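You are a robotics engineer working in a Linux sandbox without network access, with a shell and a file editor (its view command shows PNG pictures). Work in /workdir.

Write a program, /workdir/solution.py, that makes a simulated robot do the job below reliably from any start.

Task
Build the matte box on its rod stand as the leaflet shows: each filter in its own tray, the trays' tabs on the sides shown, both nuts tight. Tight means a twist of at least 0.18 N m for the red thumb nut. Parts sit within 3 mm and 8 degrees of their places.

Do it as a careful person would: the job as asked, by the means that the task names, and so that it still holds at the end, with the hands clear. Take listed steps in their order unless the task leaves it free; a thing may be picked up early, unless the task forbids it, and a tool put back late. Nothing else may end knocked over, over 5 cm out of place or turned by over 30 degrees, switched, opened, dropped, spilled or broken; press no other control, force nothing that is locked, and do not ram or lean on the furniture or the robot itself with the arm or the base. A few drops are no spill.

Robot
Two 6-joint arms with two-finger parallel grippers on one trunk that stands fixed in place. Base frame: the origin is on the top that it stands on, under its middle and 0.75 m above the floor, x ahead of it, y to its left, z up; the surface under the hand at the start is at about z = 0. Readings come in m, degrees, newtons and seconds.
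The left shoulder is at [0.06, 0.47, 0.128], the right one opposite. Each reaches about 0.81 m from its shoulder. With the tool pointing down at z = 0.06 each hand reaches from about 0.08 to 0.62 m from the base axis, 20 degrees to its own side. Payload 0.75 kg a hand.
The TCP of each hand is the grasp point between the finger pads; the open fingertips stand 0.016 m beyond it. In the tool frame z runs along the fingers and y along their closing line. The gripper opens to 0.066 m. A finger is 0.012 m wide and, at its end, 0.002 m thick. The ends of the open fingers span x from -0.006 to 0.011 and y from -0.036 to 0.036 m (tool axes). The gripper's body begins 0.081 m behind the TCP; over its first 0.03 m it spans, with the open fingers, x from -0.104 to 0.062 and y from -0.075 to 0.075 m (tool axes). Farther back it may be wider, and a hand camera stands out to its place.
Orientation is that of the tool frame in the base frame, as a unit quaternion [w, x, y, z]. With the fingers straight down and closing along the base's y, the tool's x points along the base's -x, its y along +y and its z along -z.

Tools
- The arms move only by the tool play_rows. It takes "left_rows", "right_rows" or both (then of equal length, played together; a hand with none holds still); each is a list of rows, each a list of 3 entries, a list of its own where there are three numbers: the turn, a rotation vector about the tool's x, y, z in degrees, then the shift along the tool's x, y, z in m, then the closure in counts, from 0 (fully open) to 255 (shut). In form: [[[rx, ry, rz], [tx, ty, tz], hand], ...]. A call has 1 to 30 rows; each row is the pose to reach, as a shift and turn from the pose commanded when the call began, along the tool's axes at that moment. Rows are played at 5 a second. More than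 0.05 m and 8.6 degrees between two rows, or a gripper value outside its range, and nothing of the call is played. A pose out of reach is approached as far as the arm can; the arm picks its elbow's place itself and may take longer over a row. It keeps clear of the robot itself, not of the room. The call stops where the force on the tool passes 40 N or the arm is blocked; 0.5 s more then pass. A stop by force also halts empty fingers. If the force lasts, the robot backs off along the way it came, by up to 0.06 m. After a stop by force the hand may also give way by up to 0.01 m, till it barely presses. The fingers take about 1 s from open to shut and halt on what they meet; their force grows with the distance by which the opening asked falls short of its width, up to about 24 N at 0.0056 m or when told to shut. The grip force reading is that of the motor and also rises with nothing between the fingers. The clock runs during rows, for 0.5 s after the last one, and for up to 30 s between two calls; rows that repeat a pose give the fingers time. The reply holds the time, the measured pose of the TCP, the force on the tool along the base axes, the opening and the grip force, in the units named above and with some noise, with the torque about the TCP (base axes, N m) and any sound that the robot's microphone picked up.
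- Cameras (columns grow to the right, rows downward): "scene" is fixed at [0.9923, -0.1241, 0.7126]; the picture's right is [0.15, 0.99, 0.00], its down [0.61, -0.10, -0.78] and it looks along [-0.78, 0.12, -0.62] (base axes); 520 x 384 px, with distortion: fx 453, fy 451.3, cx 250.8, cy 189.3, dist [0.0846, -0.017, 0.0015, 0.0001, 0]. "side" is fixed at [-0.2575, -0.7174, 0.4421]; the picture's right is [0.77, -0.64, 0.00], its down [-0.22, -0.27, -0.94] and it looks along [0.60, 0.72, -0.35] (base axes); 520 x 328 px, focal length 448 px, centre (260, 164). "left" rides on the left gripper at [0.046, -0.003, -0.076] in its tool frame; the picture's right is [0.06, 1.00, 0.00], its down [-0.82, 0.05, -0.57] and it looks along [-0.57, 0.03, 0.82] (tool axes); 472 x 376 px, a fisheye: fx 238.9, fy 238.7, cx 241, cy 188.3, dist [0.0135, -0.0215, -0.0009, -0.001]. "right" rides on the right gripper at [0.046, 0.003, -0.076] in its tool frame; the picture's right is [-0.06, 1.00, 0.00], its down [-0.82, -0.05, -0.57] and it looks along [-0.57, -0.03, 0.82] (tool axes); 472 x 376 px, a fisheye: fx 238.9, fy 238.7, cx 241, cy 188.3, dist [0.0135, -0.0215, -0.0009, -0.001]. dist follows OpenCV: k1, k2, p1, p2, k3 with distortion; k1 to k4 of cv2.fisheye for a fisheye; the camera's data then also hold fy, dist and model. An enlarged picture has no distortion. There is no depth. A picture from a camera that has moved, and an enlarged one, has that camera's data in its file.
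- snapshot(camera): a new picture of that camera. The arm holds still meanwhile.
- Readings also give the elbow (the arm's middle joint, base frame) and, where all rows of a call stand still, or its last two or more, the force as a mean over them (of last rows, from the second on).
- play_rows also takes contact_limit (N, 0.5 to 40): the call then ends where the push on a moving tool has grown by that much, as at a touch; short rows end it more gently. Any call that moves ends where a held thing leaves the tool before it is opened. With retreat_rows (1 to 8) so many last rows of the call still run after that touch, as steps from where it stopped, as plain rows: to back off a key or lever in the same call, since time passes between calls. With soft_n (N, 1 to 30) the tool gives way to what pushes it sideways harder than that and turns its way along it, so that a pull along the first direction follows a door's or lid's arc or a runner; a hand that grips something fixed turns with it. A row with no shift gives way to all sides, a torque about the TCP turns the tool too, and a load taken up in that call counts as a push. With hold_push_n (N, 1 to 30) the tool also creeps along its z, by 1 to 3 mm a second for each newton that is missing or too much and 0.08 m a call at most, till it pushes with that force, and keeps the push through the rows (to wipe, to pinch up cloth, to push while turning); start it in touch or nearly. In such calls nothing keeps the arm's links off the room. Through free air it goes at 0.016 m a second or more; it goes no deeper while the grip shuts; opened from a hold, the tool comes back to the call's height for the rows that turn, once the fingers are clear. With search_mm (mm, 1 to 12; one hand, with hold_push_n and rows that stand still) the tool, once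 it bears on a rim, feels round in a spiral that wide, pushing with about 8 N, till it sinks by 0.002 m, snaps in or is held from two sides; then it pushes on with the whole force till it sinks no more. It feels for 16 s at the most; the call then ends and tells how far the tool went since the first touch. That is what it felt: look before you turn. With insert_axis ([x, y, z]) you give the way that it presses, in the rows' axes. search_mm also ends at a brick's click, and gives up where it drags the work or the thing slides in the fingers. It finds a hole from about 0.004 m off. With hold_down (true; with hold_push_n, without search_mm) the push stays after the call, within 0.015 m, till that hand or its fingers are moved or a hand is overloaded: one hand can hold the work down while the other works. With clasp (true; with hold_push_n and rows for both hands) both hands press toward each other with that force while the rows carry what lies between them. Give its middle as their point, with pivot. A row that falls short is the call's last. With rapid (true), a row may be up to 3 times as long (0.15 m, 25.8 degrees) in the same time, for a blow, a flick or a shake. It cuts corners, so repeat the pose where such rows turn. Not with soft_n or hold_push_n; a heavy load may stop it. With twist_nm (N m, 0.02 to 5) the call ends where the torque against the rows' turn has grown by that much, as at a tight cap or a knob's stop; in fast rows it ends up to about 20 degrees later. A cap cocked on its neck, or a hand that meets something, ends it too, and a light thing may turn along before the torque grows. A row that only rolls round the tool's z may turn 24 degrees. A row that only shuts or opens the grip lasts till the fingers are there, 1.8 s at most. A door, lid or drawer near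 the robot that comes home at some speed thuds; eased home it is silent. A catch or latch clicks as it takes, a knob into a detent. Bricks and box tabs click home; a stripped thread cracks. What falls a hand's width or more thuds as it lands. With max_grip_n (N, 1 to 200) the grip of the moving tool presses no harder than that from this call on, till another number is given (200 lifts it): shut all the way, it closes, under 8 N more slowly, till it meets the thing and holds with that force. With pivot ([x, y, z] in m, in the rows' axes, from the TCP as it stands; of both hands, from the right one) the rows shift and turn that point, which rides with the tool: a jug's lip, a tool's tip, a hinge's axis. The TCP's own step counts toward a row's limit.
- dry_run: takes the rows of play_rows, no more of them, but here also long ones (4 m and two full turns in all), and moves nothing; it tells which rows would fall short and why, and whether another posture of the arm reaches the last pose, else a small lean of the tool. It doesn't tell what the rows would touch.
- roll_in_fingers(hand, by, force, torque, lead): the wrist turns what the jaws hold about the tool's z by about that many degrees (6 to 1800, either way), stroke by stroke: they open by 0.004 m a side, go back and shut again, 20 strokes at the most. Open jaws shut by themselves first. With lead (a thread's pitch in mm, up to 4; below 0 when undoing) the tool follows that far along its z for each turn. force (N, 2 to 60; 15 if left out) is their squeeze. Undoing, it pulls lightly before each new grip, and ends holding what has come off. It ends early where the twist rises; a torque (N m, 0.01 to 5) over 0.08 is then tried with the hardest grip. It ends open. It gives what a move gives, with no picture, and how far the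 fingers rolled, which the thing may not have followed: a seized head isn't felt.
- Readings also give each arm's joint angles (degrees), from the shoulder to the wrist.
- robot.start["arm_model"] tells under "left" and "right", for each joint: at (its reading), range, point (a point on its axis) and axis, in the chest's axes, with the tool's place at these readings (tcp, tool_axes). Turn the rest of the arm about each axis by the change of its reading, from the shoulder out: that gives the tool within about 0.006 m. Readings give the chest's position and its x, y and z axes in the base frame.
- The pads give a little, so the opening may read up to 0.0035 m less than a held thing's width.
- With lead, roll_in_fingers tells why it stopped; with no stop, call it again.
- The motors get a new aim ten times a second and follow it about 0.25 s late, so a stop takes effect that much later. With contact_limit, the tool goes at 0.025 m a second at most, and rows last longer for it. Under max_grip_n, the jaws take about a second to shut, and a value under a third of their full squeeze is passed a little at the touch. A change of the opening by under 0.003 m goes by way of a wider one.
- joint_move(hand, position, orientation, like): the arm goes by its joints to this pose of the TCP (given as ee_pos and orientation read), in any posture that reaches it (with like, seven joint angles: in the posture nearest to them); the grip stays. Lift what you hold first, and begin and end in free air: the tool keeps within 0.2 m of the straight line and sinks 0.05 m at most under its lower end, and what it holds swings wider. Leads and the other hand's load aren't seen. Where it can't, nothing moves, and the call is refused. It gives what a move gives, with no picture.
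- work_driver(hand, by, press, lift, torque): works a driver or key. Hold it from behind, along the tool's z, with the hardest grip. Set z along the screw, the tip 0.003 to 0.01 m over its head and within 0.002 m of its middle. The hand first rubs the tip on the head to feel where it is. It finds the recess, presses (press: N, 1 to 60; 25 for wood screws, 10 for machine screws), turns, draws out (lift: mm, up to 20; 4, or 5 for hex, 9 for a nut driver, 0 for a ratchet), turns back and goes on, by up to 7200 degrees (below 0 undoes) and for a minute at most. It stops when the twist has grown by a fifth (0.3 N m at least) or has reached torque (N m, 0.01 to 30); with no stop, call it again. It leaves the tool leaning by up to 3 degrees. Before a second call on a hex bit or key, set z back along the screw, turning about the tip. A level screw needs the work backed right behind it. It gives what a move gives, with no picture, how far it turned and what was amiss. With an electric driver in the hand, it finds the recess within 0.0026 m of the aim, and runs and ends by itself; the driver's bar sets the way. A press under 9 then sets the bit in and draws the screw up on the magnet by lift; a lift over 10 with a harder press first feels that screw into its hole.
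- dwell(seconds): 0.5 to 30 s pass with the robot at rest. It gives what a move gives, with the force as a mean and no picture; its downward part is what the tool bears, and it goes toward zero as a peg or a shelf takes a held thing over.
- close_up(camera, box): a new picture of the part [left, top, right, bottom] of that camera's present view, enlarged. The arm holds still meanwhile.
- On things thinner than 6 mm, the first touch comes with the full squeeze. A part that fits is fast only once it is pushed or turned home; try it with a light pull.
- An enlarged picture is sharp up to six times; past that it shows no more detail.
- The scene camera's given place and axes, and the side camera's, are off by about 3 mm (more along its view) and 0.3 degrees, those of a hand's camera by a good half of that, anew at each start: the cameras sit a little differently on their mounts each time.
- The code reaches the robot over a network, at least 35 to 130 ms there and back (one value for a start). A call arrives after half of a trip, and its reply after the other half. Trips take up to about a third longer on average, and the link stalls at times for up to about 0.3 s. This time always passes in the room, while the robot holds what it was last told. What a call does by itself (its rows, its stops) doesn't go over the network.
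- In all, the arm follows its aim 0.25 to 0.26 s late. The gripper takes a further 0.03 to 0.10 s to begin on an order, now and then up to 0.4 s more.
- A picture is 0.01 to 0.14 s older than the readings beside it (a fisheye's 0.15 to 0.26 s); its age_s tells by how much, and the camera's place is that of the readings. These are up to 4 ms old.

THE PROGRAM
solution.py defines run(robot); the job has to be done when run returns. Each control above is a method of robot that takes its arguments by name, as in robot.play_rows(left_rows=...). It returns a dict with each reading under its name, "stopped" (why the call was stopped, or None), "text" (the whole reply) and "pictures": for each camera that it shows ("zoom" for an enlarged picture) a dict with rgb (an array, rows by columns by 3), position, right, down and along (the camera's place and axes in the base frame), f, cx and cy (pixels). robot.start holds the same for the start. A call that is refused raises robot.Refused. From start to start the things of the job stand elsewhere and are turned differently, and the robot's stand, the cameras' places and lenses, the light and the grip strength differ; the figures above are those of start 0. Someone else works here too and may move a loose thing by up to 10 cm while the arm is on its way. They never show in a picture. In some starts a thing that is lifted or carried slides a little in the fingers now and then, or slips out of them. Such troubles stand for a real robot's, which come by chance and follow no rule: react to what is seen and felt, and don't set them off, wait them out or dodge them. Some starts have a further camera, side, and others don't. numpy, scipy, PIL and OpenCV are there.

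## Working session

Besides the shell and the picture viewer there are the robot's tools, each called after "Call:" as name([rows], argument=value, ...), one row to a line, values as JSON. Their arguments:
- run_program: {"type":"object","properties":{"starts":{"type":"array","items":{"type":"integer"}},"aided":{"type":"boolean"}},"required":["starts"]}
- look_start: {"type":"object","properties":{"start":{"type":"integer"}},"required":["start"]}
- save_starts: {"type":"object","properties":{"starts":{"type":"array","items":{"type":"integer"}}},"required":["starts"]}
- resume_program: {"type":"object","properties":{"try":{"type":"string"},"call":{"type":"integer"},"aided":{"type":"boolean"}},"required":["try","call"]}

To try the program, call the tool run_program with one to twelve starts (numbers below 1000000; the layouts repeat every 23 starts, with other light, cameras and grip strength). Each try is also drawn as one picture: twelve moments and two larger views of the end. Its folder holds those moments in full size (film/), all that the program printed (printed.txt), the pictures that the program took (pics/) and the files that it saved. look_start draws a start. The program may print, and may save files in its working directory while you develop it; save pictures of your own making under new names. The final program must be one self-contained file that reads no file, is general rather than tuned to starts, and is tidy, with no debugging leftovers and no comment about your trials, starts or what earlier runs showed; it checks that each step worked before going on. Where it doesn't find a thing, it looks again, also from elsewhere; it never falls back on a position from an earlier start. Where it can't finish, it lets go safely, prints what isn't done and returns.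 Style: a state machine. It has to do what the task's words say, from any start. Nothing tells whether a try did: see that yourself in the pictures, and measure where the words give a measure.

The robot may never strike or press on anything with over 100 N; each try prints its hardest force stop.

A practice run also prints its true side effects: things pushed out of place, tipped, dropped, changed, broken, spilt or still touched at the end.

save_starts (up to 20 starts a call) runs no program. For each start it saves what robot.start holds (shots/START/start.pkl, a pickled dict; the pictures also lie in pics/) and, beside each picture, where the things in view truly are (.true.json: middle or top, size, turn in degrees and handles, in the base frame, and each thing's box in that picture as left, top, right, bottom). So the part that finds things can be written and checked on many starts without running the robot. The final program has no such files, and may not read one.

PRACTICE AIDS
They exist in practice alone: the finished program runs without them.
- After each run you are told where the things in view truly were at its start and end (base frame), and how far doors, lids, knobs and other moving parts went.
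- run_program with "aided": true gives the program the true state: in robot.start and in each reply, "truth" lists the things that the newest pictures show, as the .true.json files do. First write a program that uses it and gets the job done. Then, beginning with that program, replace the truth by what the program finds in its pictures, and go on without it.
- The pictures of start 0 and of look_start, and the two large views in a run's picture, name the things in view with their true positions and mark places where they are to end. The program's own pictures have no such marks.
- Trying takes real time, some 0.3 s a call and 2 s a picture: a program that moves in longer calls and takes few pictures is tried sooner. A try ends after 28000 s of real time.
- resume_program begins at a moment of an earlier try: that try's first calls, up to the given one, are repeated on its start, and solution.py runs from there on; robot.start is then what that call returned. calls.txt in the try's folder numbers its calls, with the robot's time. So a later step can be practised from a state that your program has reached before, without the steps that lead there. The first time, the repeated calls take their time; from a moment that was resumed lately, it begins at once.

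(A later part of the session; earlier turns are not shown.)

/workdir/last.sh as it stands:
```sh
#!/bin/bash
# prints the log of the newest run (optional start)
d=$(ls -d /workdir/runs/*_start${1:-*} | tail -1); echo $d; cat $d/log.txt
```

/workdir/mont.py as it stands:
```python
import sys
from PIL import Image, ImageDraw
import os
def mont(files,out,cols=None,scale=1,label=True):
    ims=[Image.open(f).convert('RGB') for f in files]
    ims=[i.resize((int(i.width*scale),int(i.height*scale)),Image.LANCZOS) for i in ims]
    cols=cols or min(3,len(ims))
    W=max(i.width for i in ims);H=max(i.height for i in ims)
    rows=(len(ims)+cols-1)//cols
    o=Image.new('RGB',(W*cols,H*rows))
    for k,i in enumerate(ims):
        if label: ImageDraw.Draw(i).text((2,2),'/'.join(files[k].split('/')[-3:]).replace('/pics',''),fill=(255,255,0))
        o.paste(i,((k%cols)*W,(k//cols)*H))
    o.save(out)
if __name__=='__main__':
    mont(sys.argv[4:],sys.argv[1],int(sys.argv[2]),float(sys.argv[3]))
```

```bash
cd /workdir; for s in 0 7 4 12; do ./last.sh $s | grep -E "runs|SETBACK|check|Trace|Error|END|STOP| leg|swing" | cut -c1-170; done
```

```text
/workdir/runs/026_start0
   leg housing rest left lean 36 merit 12.1 goal (-110.0 -29.0 40.0 h-180 l0.0) 
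   leg first nut rest right lean 15 merit 14.6 goal (-18.0 80.0 0.0 h-120 l0.0) 
   SETBACK #51 TAKE the first nut isn't where it was
   leg housing fit right lean 0 merit 15.0 goal (-110.0 13.0 40.0 h-90 l0.0) 
   check housing [-0.16  0.01  0.85 -0.12  0.01  0.47] (-110.0 13.1 40.9 h-90 l0.6) TRUE-BELIEF [-0.4 -0.5 -0.9] yaw -90.0 tilt 0
   leg first nut fit left lean 25 merit 14.6 goal (-82.0 45.0 53.0 h-30 l0.0) 
   SETBACK #149 FIT the first nut didn't enter its guides
   SETBACK #194 FIT the first nut didn't enter its guides
   SETBACK #239 FIT the first nut didn't enter its guides
   SETBACK #283 FIT the first nut didn't enter its guides
END real 1010 s, robot 708 s, calls 285
/workdir/runs/026_start7
   leg housing fit left lean 24 merit 12.5 goal (-110.0 13.0 40.0 h-90 l0.0) 
   check housing [0.58 0.38 1.45 0.18 0.37 1.06] (-109.4 12.6 41.2 h-90 l0.4) TRUE-BELIEF [ 0.  -0.6 -1.2] yaw -90.0 tilt 0
   leg first nut fit right lean 0 merit 11.3 goal (-82.0 45.0 53.0 h-45 l0.0) 
   check first nut [-0.02 -0.51 -0.17] (-82.4 44.7 51.8 h-45 l0.3) TRUE-BELIEF [0.4 0.3 0.2] yaw 46.0 tilt 0
   swing #94 left 20 480 410
   leg second nut fit left lean 35 merit 13.6 goal (-138.0 45.0 53.0 h15 l0.0) 
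   SETBACK #275 TAKE the fingers missed the second nut
   leg second nut fit left lean 25 merit 14.5 goal (-138.0 45.0 53.0 h0 l0.0) 
   check second nut [0.84 1.25 2.48] (-137.2 46.2 54.5 h0 l0.7) TRUE-BELIEF [-0.8 -1.2 -2.5] yaw -68.0 tilt 0
   swing #305 left 20 490 420
   leg blue tray fit left lean -36 merit 14.5 goal (-110.0 -6.0 46.0 h-90 l0.0) 
   check blue tray [ 0.26 -1.49 -0.97  0.09 -1.49 -1.2 ] (-109.9 -6.7 45.3 h-89 l0.2) TRUE-BELIEF [1.1 1.6 0.7] yaw -89.0 tilt 0
   leg grey filter pass left lean -45 merit 11.4 goal (-120.0 0.0 170.0 h0 l0.0) then lean -24
   check grey filter [-1.05  0.3   2.58 -1.47  0.3   3.39] (-108.3 -5.1 54.7 h-89 l1.0) TRUE-BELIEF [ 0.8  0.8 -2.7] yaw -89.0 tilt 0
   SETBACK #577 CHECK the grey filter doesn't sit in its place
   leg grey filter fit right lean -24 merit 7.6 goal (-108.6 -6.4 60.7 h-89 l0.3) 
   leg grey filter fit right lean 24 merit 9.1 goal (-108.6 -6.4 60.7 h-89 l0.3) 
   leg grey filter fit right lean 36 merit 9.1 goal (-108.6 -6.4 60.7 h-89 l0.3) 
   SETBACK #594 TAKE the fingers missed the grey filter
   leg grey filter fit right lean 24 merit 8.9 goal (-108.6 -6.4 60.7 h-89 l0.3) 
   SETBACK #605 TAKE the fingers missed the grey filter
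   leg grey filter fit right lean 24 merit 9.0 goal (-108.6 -6.4 60.7 h-89 l0.3) 
   SETBACK #616 TAKE the fingers missed the grey filter
END real 1854 s, robot 1369 s, calls 618
/workdir/runs/026_start4
   leg housing rest left lean 36 merit 12.1 goal (2.0 140.0 0.0 h0 l0.0) 
   leg housing fit right lean 48 merit 11.2 goal (-110.0 13.0 40.0 h-90 l0.0) 
   check housing [0.78 1.02 0.12 0.96 1.02 0.  ] (-109.1 12.1 40.0 h-90 l0.2) TRUE-BELIEF [-0.  0.  0.] yaw -90.0 tilt 0
   leg first nut fit right lean 15 merit 14.1 goal (-82.0 45.0 53.0 h135 l0.0) 
   check first nut [ 1.31 -0.28  0.33] (-82.7 46.1 52.3 h135 l0.2) TRUE-BELIEF [ 0.7 -1.1 -0.3] yaw 167.0 tilt 0
   swing #130 right -20 300 240
   SETBACK #132 SCREW the right arm found no way
   leg first nut fit right lean 25 merit 14.6 goal (-82.0 45.0 53.0 h135 l0.0) 
   check first nut [ 1.01 -0.29 -0.58] (-82.5 45.9 51.4 h135 l0.2) TRUE-BELIEF [ 0.5 -0.9  0.6] yaw 167.0 tilt 0
   swing #160 right -20 300 240
   leg second nut fit right lean 0 merit 11.9 goal (-138.0 45.0 53.0 h-105 l0.0) 
   check second nut [-0.64 -0.41  0.79] (-138.2 45.7 52.8 h-105 l0.2) TRUE-BELIEF [ 0.2 -0.7 -0.8] yaw 18.0 tilt 0
   swing #377 left 20 490 420
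   leg blue tray fit right lean -24 merit 14.5 goal (-110.0 -6.0 46.0 h-90 l0.0) 
   check blue tray [ 0.47 -1.73 -0.74  0.48 -1.74 -1.68] (-111.1 -7.4 45.0 h-90 l0.5) TRUE-BELIEF [ 0.6 -0.   1.1] yaw -90.0 tilt 0
   leg grey filter pass left lean -45 merit 14.1 goal (-200.0 0.0 170.0 h180 l0.0) then lean -12
   check grey filter [2.64 0.14 0.84 2.6  0.14 0.53] (-109.4 -3.9 52.1 h90 l1.6) TRUE-BELIEF [-0.5 -0.7 -0.1] yaw 90.0 tilt 0
   SETBACK #695 CHECK the grey filter doesn't sit in its place
   leg grey filter fit right lean 12 merit 10.2 goal (-109.2 -6.6 60.4 h90 l0.5) 
   SETBACK #707 TAKE the fingers missed the grey filter
   leg grey filter fit right lean 12 merit 10.0 goal (-109.2 -6.6 60.4 h90 l0.5) 
   SETBACK #718 TAKE the fingers missed the grey filter
   leg grey filter fit right lean -12 merit 11.3 goal (-109.2 -6.6 60.4 h90 l0.5) 
   SETBACK #729 TAKE the fingers missed the grey filter
END real 2373 s, robot 1677 s, calls 732
/workdir/runs/026_start12
   leg housing rest left lean -12 merit 13.9 goal (2.0 80.0 0.0 h0 l0.0) 
   leg second nut rest right lean 15 merit 14.6 goal (-198.0 -80.0 0.0 h0 l0.0) 
   leg housing fit right lean 24 merit 13.1 goal (-110.0 13.0 40.0 h-90 l0.0) 
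   # 74 play_rows STOPPED stopped in row 8 (right hand): the held thing left the tool; the commanded pose is now the measured one
   SETBACK #74 FIT the housing slipped out of the fingers
   leg housing fit right lean 24 merit 13.1 goal (-110.0 13.0 40.0 h-90 l0.0) 
   check housing [-0.01  0.68  1.35 -0.49  0.68  0.97] (-109.0 13.3 41.1 h-90 l0.4) TRUE-BELIEF [-0.3 -0.1 -1.1] yaw -89.0 tilt 0
   leg first nut fit right lean 15 merit 14.0 goal (-82.0 45.0 53.0 h-0 l0.0) 
   check first nut [-0.75  0.26  0.51] (-82.7 45.3 52.5 h-0 l0.3) TRUE-BELIEF [ 0.7 -0.2 -0.5] yaw 118.0 tilt 0
   swing #144 left 20 480 410
   leg second nut fit right lean 15 merit 14.6 goal (-138.0 45.0 53.0 h-75 l0.0) 
   check second nut [ 0.36  0.01 -0.03] (-137.9 44.7 52.0 h-75 l0.2) TRUE-BELIEF [-0.1  0.4  0. ] yaw -30.0 tilt 0
   swing #346 left 20 490 420
   leg blue tray fit right lean -24 merit 14.5 goal (-110.0 -6.0 46.0 h-90 l0.0) 
   check blue tray [-0.07 -0.57  0.44 -0.64 -0.57  0.07] (-109.2 -5.8 46.4 h-88 l0.1) TRUE-BELIEF [ 0.3  0.5 -0.4] yaw -88.0 tilt 0
   leg grey filter pass left lean -45 merit 14.1 goal (-120.0 0.0 170.0 h0 l0.0) then lean -12
   check grey filter [ 0.27  0.61  1.11 -0.29  0.61  1.14] (-108.6 -6.5 52.3 h-88 l0.4) TRUE-BELIEF [ 0.9  1.3 -0.3] yaw -88.0 tilt 0
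   leg yellow tray fit left lean -36 merit 11.0 goal (-108.2 -20.1 46.1 h92 l0.3) 
   check yellow tray [-1.78 -0.88 -0.48 -1.49 -0.89 -1.09] (-108.2 -21.3 45.1 h91 l0.9) TRUE-BELIEF [1.2 1.3 1.1] yaw 92.0 tilt 0
   leg orange filter pass left lean -45 merit 14.1 goal (-120.0 0.0 170.0 h180 l0.0) then lean -12
   SETBACK #761 FIT the orange filter didn't enter its guides
   SETBACK #823 FIT the orange filter didn't enter its guides
   SETBACK #895 FIT the orange filter didn't enter its guides
   SETBACK #977 FIT the orange filter didn't enter its guides
END real 3059 s, robot 2063 s, calls 980
```

```bash
cd /workdir
./last.sh 7 | awk '/== SCREW first/,/== PLAN second/' | cut -c1-150 | sed 's/stroke //; s/twist //; s/height //' | grep -v "measure" | awk 'NR<12 || NR>38'; for s in 0 7 4 12; do ./last.sh $s | grep "^==" | awk '{n=NF; t=$(n-4); r=$(n-2); c=$n; if(NR>1){T[p]+=t-pt;R[p]+=r-pr;C[p]+=c-pc;N[p]++} p=$2;pt=t;pr=r;pc=c} END{for(k in T) printf "%s x%d t%d r%d c%d | ",k,N[k],T[k],R[k],C[k]; print ""}'; done
```

```text
== SCREW first nut #94 t 218 real 316 cpu 72
   swing #94 left 20 480 410
   reach #101 [-0.61 -1.41 -1.46  0.25  0.25  0.05] [ 0.   -1.74  0.48 -0.29  0.06 -0.  ]
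   #104 0 0.08 6.2 24.8 9.2 [-1.82 -1.6   2.56 -0.43 -0.05 -0.3 ]
   #108 1 0.08 6.01 25.0 8.4 [-1.14 -1.09  1.68 -0.31 -0.1  -0.27]
   #112 2 0.12 5.81 25.5 8.8 [-2.03 -1.99  1.95 -0.55 -0.3  -0.43]
   #116 3 0.11 5.62 25.0 8.5 [-1.57 -1.31  2.01 -0.32 -0.23 -0.34]
   nut #120 [[-0.51  0.02  5.21]]
   #122 4 0.1 5.21 24.8 7.6 [-1.24 -0.25  1.54 -0.34 -0.03 -0.13]
   #126 5 0.1 5.02 25.3 8.5 [-0.85 -0.05  1.03 -0.12  0.05 -0.36]
   #130 6 0.12 4.82 25.5 8.9 [-0.26  0.67 -0.23 -0.07 -0.09 -0.29]
   #230 28 0.08 1.15 25.3 8.1 [ 0.47  1.12 -0.63 -0.   -0.19 -0.11]
   #234 29 0.11 0.96 24.8 8.3 [-1.6  -1.41  1.65 -0.32  0.03 -0.3 ]
   #238 30 0.08 0.77 25.3 8.8 [-0.21  0.22  0.42 -0.    0.02  0.08]
   #242 31 0.15 0.57 25.3 8.0 [-1.78 -1.47  0.59 -0.29  0.01 -0.75]
   nut #246 [[-0.36 -0.09  0.38]]
   #248 32 0.16 0.38 25.0 8.8 [-2.12 -2.35  0.37 -0.08 -0.09 -0.59]
   #252 33 0.21 0.18 25.0 7.8 [-1.18 -1.3   0.35 -0.13 -0.08 -0.38]
   #256 34 0.12 0.0 25.0 8.6 [-1.54 -1.46 -0.01 -0.05 -0.32 -0.27]
   #260 35 0.18 0.0 25.0 8.2 [-1.93 -1.86  0.18 -0.28 -0.43 -0.47]
   nut #264 [[-0.13 -0.58  0.36]]
== PLAN second nut #266 t 613 real 832 cpu 91
FIT x5 t486 r724 c93 | RECOVER x4 t0 r0 c0 | CALIBRATE x1 t38 r54 c14 | REST x1 t19 r24 c2 | TAKE x4 t99 r86 c6 | CHECK x1 t0 r5 c2 | PLAN x4 t25 r61 c33 | SURVEY x2 t30 r47 c15 | 
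FIT x5 t258 r418 c66 | RECOVER x4 t0 r0 c0 | PASS x1 t33 r46 c4 | CALIBRATE x1 t31 r47 c13 | SCREW x2 t783 r1022 c39 | TAKE x11 t214 r218 c23 | CHECK x5 t0 r24 c9 | PLAN x11 t27 r40 c18 | SURVEY x5 t13 r33 c17 | 
FIT x6 t386 r635 c87 | RECOVER x4 t0 r0 c0 | PASS x1 t40 r50 c6 | CALIBRATE x1 t36 r54 c14 | SCREW x3 t896 r1248 c60 | REST x1 t16 r19 c3 | TAKE x10 t245 r237 c22 | CHECK x6 t0 r29 c12 | PLAN x10 t25 r51 c23 | SURVEY x5 t18 r41 c17 | 
FIT x11 t843 r1462 c259 | RECOVER x4 t0 r0 c0 | PASS x2 t64 r89 c11 | CALIBRATE x1 t30 r48 c14 | SCREW x2 t781 r1030 c42 | REST x2 t31 r40 c4 | TAKE x10 t244 r238 c25 | CHECK x6 t0 r28 c9 | PLAN x10 t22 r53 c32 | SURVEY x2 t33 r55 c15 | 
```

```bash
cd /workdir; for s in 7 4 12; do ./last.sh $s | awk '/stroke/{printf "%s ",$5} /nut height/{gsub(/\]/,"");printf "[%s] ",$NF} /== SCREW/{print ""}'; echo; done; sed -n '100,112p' runs/026_start7/calls.txt | tr '\n' ';'; echo; ./last.sh 0 | awk '/== FIT first/{n++} n==1' | cut -c1-170 | head -24; sed -n 52,75p runs/026_start0/log.txt >/dev/null; ./last.sh 0 | grep -B6 -A6 "isn't where" | cut -c1-200
```

```text
0.08 0.08 0.12 0.11 [5.21] 0.1 0.1 0.12 0.12 [4.89] 0.1 0.11 0.12 0.07 [4.12] 0.11 0.09 0.16 0.12 [3.41] 0.03 0.09 0.1 0.13 [2.72] 0.09 0.11 0.11 0.12 [1.85] 0.12 0.1 0.07 0.12 [1.15] 0.08 0.11 0.08 0.15 [0.38] 0.16 0.21 0.12 0.18 [0.36] 
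0.09 0.1 0.05 0.09 [5.6] 0.09 0.08 0.1 0.08 [4.88] 0.11 0.13 0.09 0.11 [3.94] 0.07 0.1 0.03 0.11 [3.4] 0.11 0.09 0.0 0.09 [2.46] 0.06 0.09 0.11 0.14 [1.83] 0.06 0.1 0.09 0.12 [0.93] 0.08 0.08 0.12 0.15 [0.15] 0.02 0.13 0.13 0.06 [0.34] 


0.09 0.08 0.11 0.08 [5.29] 0.08 0.06 0.12 0.1 [4.61] 0.06 0.08 0.09 0.06 [3.82] 0.07 0.09 0.06 0.03 [3.53] 0.1 0.07 0.08 0.08 [2.36] 0.09 0.08 0.11 0.1 [2.26] 0.08 0.1 0.02 0.07 [1.47] 0.09 0.12 0.08 0.09 [0.82] 0.07 0.11 0.06 0.12 [-0.09] 0.11 0.05 0.13 0.07 [0.19] 
0.08 0.07 0.1 0.09 [5.24] 0.12 0.09 0.12 0.14 [4.96] 0.08 0.09 0.11 0.1 [4.3] 0.13 0.1 0.13 0.15 [3.56] 0.09 0.09 0.13 0.1 [4.38] 0.07 0.12 0.12 0.12 [1.92] 0.07 0.09 0.1 0.11 [1.29] 0.09 0.12 0.1 0.12 [1.97] 0.08 0.1 0.1 0.1 [0.64] 0.13 0.06 0.1 0.11 [0.56] 

0.1 0.14 0.11 0.12 [5.62] 0.1 0.17 0.11 0.09 [4.98] 0.16 0.1 0.13 0.11 [4.12] 0.1 0.1 0.13 0.11 [3.43] 0.13 0.11 0.09 0.13 [2.92] 0.11 0.13 0.08 0.15 [2.12] 0.08 0.06 0.09 0.07 [1.32] 0.13 0.08 0.13 0.16 [0.56] 0.16 0.18 0.13 0.14 [0.62] 
0.1 0.04 0.06 0.08 [5.46] 0.08 0.13 0.05 0.12 [4.89] 0.1 0.07 0.08 0.09 [4.05] 0.06 0.12 0.09 0.1 [3.31] 0.09 0.09 0.09 0.06 [2.52] 0.09 0.08 0.13 0.08 [1.85] 0.09 0.12 0.07 0.11 [1.1] 0.09 0.1 0.14 0.21 [0.4] 0.17 0.2 0.21 0.15 [0.45] 
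100 238.1 s play_rows;101 240.4 s play_rows;102 242.8 s play_rows;103 245.0 s play_rows;104 248.0 s play_rows;105 249.4 s play_rows;106 252.6 s play_rows;107 254.6 s play_rows;108 257.6 s play_rows;109 259.1 s play_rows;110 262.3 s play_rows;111 264.5 s play_rows;112 267.5 s play_rows;
== FIT first nut #104 t 258 real 354 cpu 87
   measure first nut #111 pics 38-40 l0.68/227 r0.70/361 merit 0.73>0.75 moved [-0.1 -0.1  0.2  0.2  0.5 -0.3] sd 0.21 1.72  
   hover #112 [-1.01  0.64  1.73]
   hover #113 [-0.04 -1.16 -1.23]
   measure first nut #115 pics 41-42 l0.72/221 r0.71/341 merit 0.75>0.75 moved [ 0.2 -1.  -0.5 -1.4  0.   0. ] sd 0.47 1.99  
   hover #116 [-0.58  1.01  0.62]
   hover #117 [ 1.14 -1.37  1.11]
   hover #118 [-1.01 -0.27 -0.92]
   pressed #119 [ 0.65 -0.81  0.4 ]
   pressed #120 [ 1.13 -0.88  0.39]
   pressed #121 [ 1.95 -0.83  0.19]
   hover #123 [-0.69  1.11 -0.1 ]
   hover #124 [-0.39  0.1   0.72]
   measure first nut #126 pics 43-44 l0.69/223 r0.70/343 merit 0.75>0.80 moved [ 0.   0.8  0.7  0.3 -0.3 -0. ] sd 0.44 1.99  
   hover #127 [-0.58  0.27  0.27]
   pressed #128 [ 2.29 -0.99  0.71]
   pressed #129 [ 2.55 -1.84  1.04]
   pressed #130 [ 3.11 -1.52  0.77]
   hover #132 [-0.45 -0.01  0.5 ]
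   measure first nut #134 pics 45-46 l0.72/225 r0.67/342 merit 0.77>0.79 moved [ 0.  -0.4 -0.3 -0.1  0.2  0. ] sd 0.44 1.99  
   hover #135 [1.03 0.77 0.25]
   hover #136 [-0.77 -0.68  0.6 ]
   pressed #137 [ 1.13 -1.78  0.71]
   pressed #138 [ 1.56 -2.3   0.52]
   measure housing #43 pics 13-14 l0.64/74 merit 0.79>0.80 moved [ 0.1  0.3 -0.3  0.1 -0.  -0. ] sd 0.17 0.09  
   reach #45 [ 1.72  0.71  0.4  -0.36 -0.08  0.36] [-1.3   0.25 -1.32  0.14 -0.   -0.23]
== PLAN housing #47 t 116 real 166 cpu 41
   leg first nut rest right lean 15 merit 14.6 goal (-18.0 80.0 0.0 h-120 l0.0) 
== TAKE housing #47 t 116 real 188 cpu 61
   measure first nut #51 pics 15-16 r0.72/318 merit 0.35>0.14 moved [-12.2  -0.6   3.7  -0.2   2.    0.3] sd 0.51 2.28  TRUE-BELIEF [46.3 60.9 -3.7] yaw -68.0 tilt 0
   SETBACK #51 TAKE the first nut isn't where it was
== RECOVER housing #51 t 148 real 211 cpu 63
== SURVEY housing #51 t 148 real 211 cpu 63
   scan #53 right pic 17 (0.71, 292)
   scan #56 left pic 18 (0.71, 435)
   found first nut 1.0 (12.7 40.5 0.0 h0 l0.0) TRUE-BELIEF [ 0.3  0.5 -0. ] yaw -68.0 tilt 0
== PLAN housing #56 t 163 real 223 cpu 65
```

```bash
cd /workdir; python3 mont.py view/a.png 3 0.8 runs/026_start0/ov0{38,39,40}.png >/dev/null; ./last.sh 12 | awk '/== FIT orange/{n++} n==1' | cut -c1-200 | head -32; ./last.sh 4 | grep -B3 "SETBACK #132" | cut -c1-200;  ./last.sh 7 | grep -B5 "SETBACK #275" | cut -c1-200
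```

```text
== FIT orange filter #688 t 1524 real 2073 cpu 234
   measure orange filter #698 pics 160-164 r0.68/339 l0.65/263 merit 0.85>0.90 moved [ 0.1  0.2  0.8  0.1 -0.  -0.3] sd 0.35 0.17 host [-0.5  0.2 -0.2  0.1  0.1 -0.3] 
   hover #699 [-4.69 -4.11 17.14 -3.11 -4.15 14.83]
   hover #700 [-2.93 -1.51 -0.76 -2.46 -1.51 -0.78]
   orient #702 left pic 165 (0.41, 255) moved [ 1.39  0.64  0.13  0.08 -0.47 -0.11]
   measure orange filter #705 pics 166-170 r0.54/314 l0.41/255 merit 0.78>0.86 moved [-1.  28.   6.7 19.9  0.6 -0. ] sd 0.39 0.22 host [-0.7 -1.2 -0.1 -0.  -0.1 -1.7] 
   hover #706 [-0.67 -6.33 12.72 -0.05 -6.37 10.27]
   hover #707 [-0.63  3.57  0.08 -1.03  3.57  0.61]
   hover #708 [-0.44 -3.28  5.87 -0.13 -3.28  5.13]
   pressed #709 [-0.81  5.09 -8.53 -1.07  5.08 -7.4 ]
   orient #711 left pic 171 (0.36, 260) moved [ 0.27  0.98 -0.57  0.02 -0.17 -0.4 ]
   measure orange filter #714 pics 172-176 r0.43/278 l0.36/260 merit 0.66>0.67 moved [ 0.8 23.3 -5.4 14.3 -0.1 -0.7] sd 0.85 0.52 host [ 0.8 -0.6 -0.1 -0.  -0.1  0.6] 
   hover #716 [1.85 2.55 1.73 1.25 2.54 1.13]
   hover #717 [-0.88 -0.28 -0.8  -0.78 -0.28 -1.1 ]
   measure orange filter #720 pics 177-179 r0.60/206 l0.62/258 merit 0.59>0.62 moved [ 2.2  2.7 -5.4  0.2 -1.4  0.8] sd 0.90 0.33 host [ 0.6  1.1 -0.1 -0.  -0.1  0.4] 
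   hover #721 [ 1.15  3.99 -5.05  0.18  3.98 -4.1 ]
   hover #722 [-0.9   3.04 -5.31 -0.73  3.03 -4.36]
   hover #723 [-0.14  4.82 -4.44 -0.62  4.81 -3.21]
   pressed #724 [-0.81 -3.54 -2.88 -0.58 -3.55 -3.98]
   pressed #725 [-0.95 -2.06 -3.2  -0.22 -2.06 -3.28]
   measure orange filter #730 pics 180-184 r0.55/211 l0.64/257 merit 0.60>0.52 moved [ 4.1 11.4  1.1  0.5 -2.4  0.1] sd 0.42 0.14 host [ 0.1  0.4  0.3 -0.3 -0.2  0.5] 
   hover #732 [-1.13  0.59 -2.   -0.78  0.58 -1.66]
   hover #733 [ 0.67 -0.75  0.12  0.22 -0.75 -0.22]
   measure orange filter #736 pics 185-187 r0.65/186 l0.62/260 merit 0.56>0.67 moved [ 2.7  2.  -5.1  1.7 -1.7 -0.9] sd 0.74 0.32 host [ 0.4 -0.8 -0.1  0.1  0.2  0.6] 
   hover #737 [-1.26  0.79 -0.39 -0.89  0.78  0.02]
   hover #738 [1.54 0.28 0.73 1.43 0.28 0.83]
   hover #739 [ 0.05  0.31  0.12 -0.09  0.31  0.14]
   pressed #740 [-0.99 -1.16 -5.55 -0.89 -1.16 -6.11]
   measure orange filter #742 pics 188-189 r0.67/187 l0.63/260 merit 0.62>0.65 moved [-2.5  1.3 -1.1  0.9  1.3  0.4] sd 1.02 0.62 host [-0.1 -0.2 -0.   0.   0.1  0.2] 
   lowered #743 76.68 [-1.74 -0.23  0.27 -1.69 -0.23  0.42] [-0.3, 6.7, 1.4]
   lowered #744 59.76 [-3.24 -0.72  0.49 -2.9  -0.73  0.46] [-0.8, -1.5, 3.2]
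   lowered #745 42.84 [ -2.36 -11.36  11.72  -1.38 -11.41   8.74] [3.6, 0.8, 10.2]
   check first nut [ 1.31 -0.28  0.33] (-82.7 46.1 52.3 h135 l0.2) TRUE-BELIEF [ 0.7 -1.1 -0.3] yaw 167.0 tilt 0
== SCREW first nut #130 t 295 real 425 cpu 84
   swing #130 right -20 300 240
   SETBACK #132 SCREW the right arm found no way
== PLAN second nut #266 t 613 real 832 cpu 91
   leg second nut fit left lean 35 merit 13.6 goal (-138.0 45.0 53.0 h15 l0.0) 
== TAKE second nut #266 t 613 real 836 cpu 93
   measure second nut #270 pics 54-55 l0.72/258 merit 0.75>0.79 moved [ 0.9 -1.1  0.6 -0.2  0.1  2.2] sd 0.27 0.81  TRUE-BELIEF [-0.3  0.1 -0.6] yaw -67.0 tilt 0
   reach #274 [-0.16 -2.02  2.48 -0.09  0.14 -0.12] [-0.23 -0.59 -4.04  0.12  0.14  0.15]
   SETBACK #275 TAKE the fingers missed the second nut
```

View /workdir/view/a.png

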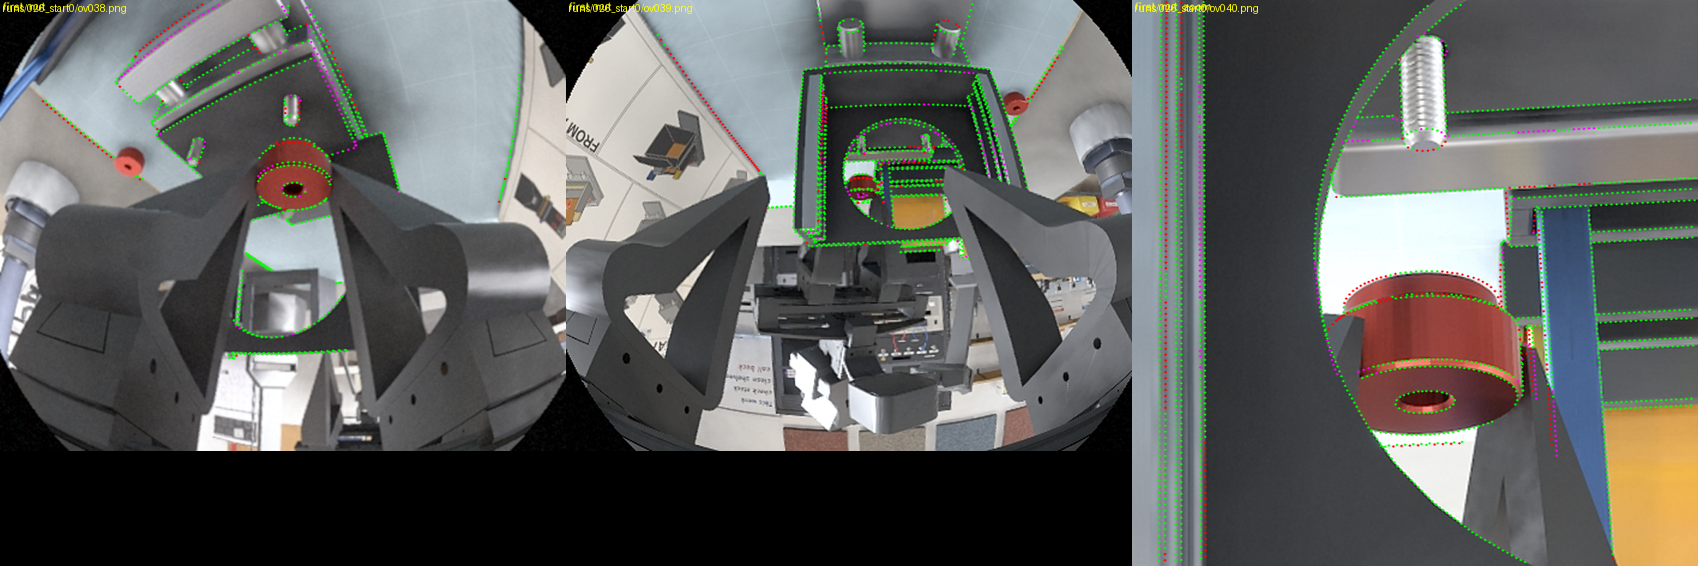

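```bash
cd /workdir; ls; wc -l src/*.py dev/*.py
```

```text
dev
last.sh
mont.py
pics
runs
shots
solution.py
src
start0
tab.py
view
    97 src/a_geom.py
   159 src/b_solid.py
    61 src/c_models.py
   373 src/d_vision.py
    76 src/e_kin.py
   231 src/f_arm.py
   312 src/g_world.py
   232 src/gg_find.py
   272 src/h_plan.py
   294 src/i_skills.py
   172 src/j_builder.py
    13 dev/a_flex.py
    40 dev/a_flex2.py
    23 dev/a_fric.py
    77 dev/b.py
    54 dev/base.py
    17 dev/c_board.py
    19 dev/c_flag.py
     7 dev/c_flag2.py
    19 dev/c_flag3.py
    29 dev/c_hous.py
    13 dev/c_stand.py
    48 dev/cal2.py
    64 dev/calib.py
    27 dev/fing.py
    37 dev/m1.py
    58 dev/models0.py
     9 dev/replay.py
   107 dev/run.py
     9 dev/sim.py
     3 dev/sub.py
    10 dev/t1.py
    27 dev/t_board.py
    27 dev/t_find.py
     9 dev/t_orient.py
    13 dev/t_plan.py
    14 dev/t_plan2.py
    12 dev/t_scan.py
    11 dev/t_swing.py
    30 dev/v.py
  3105 total
```

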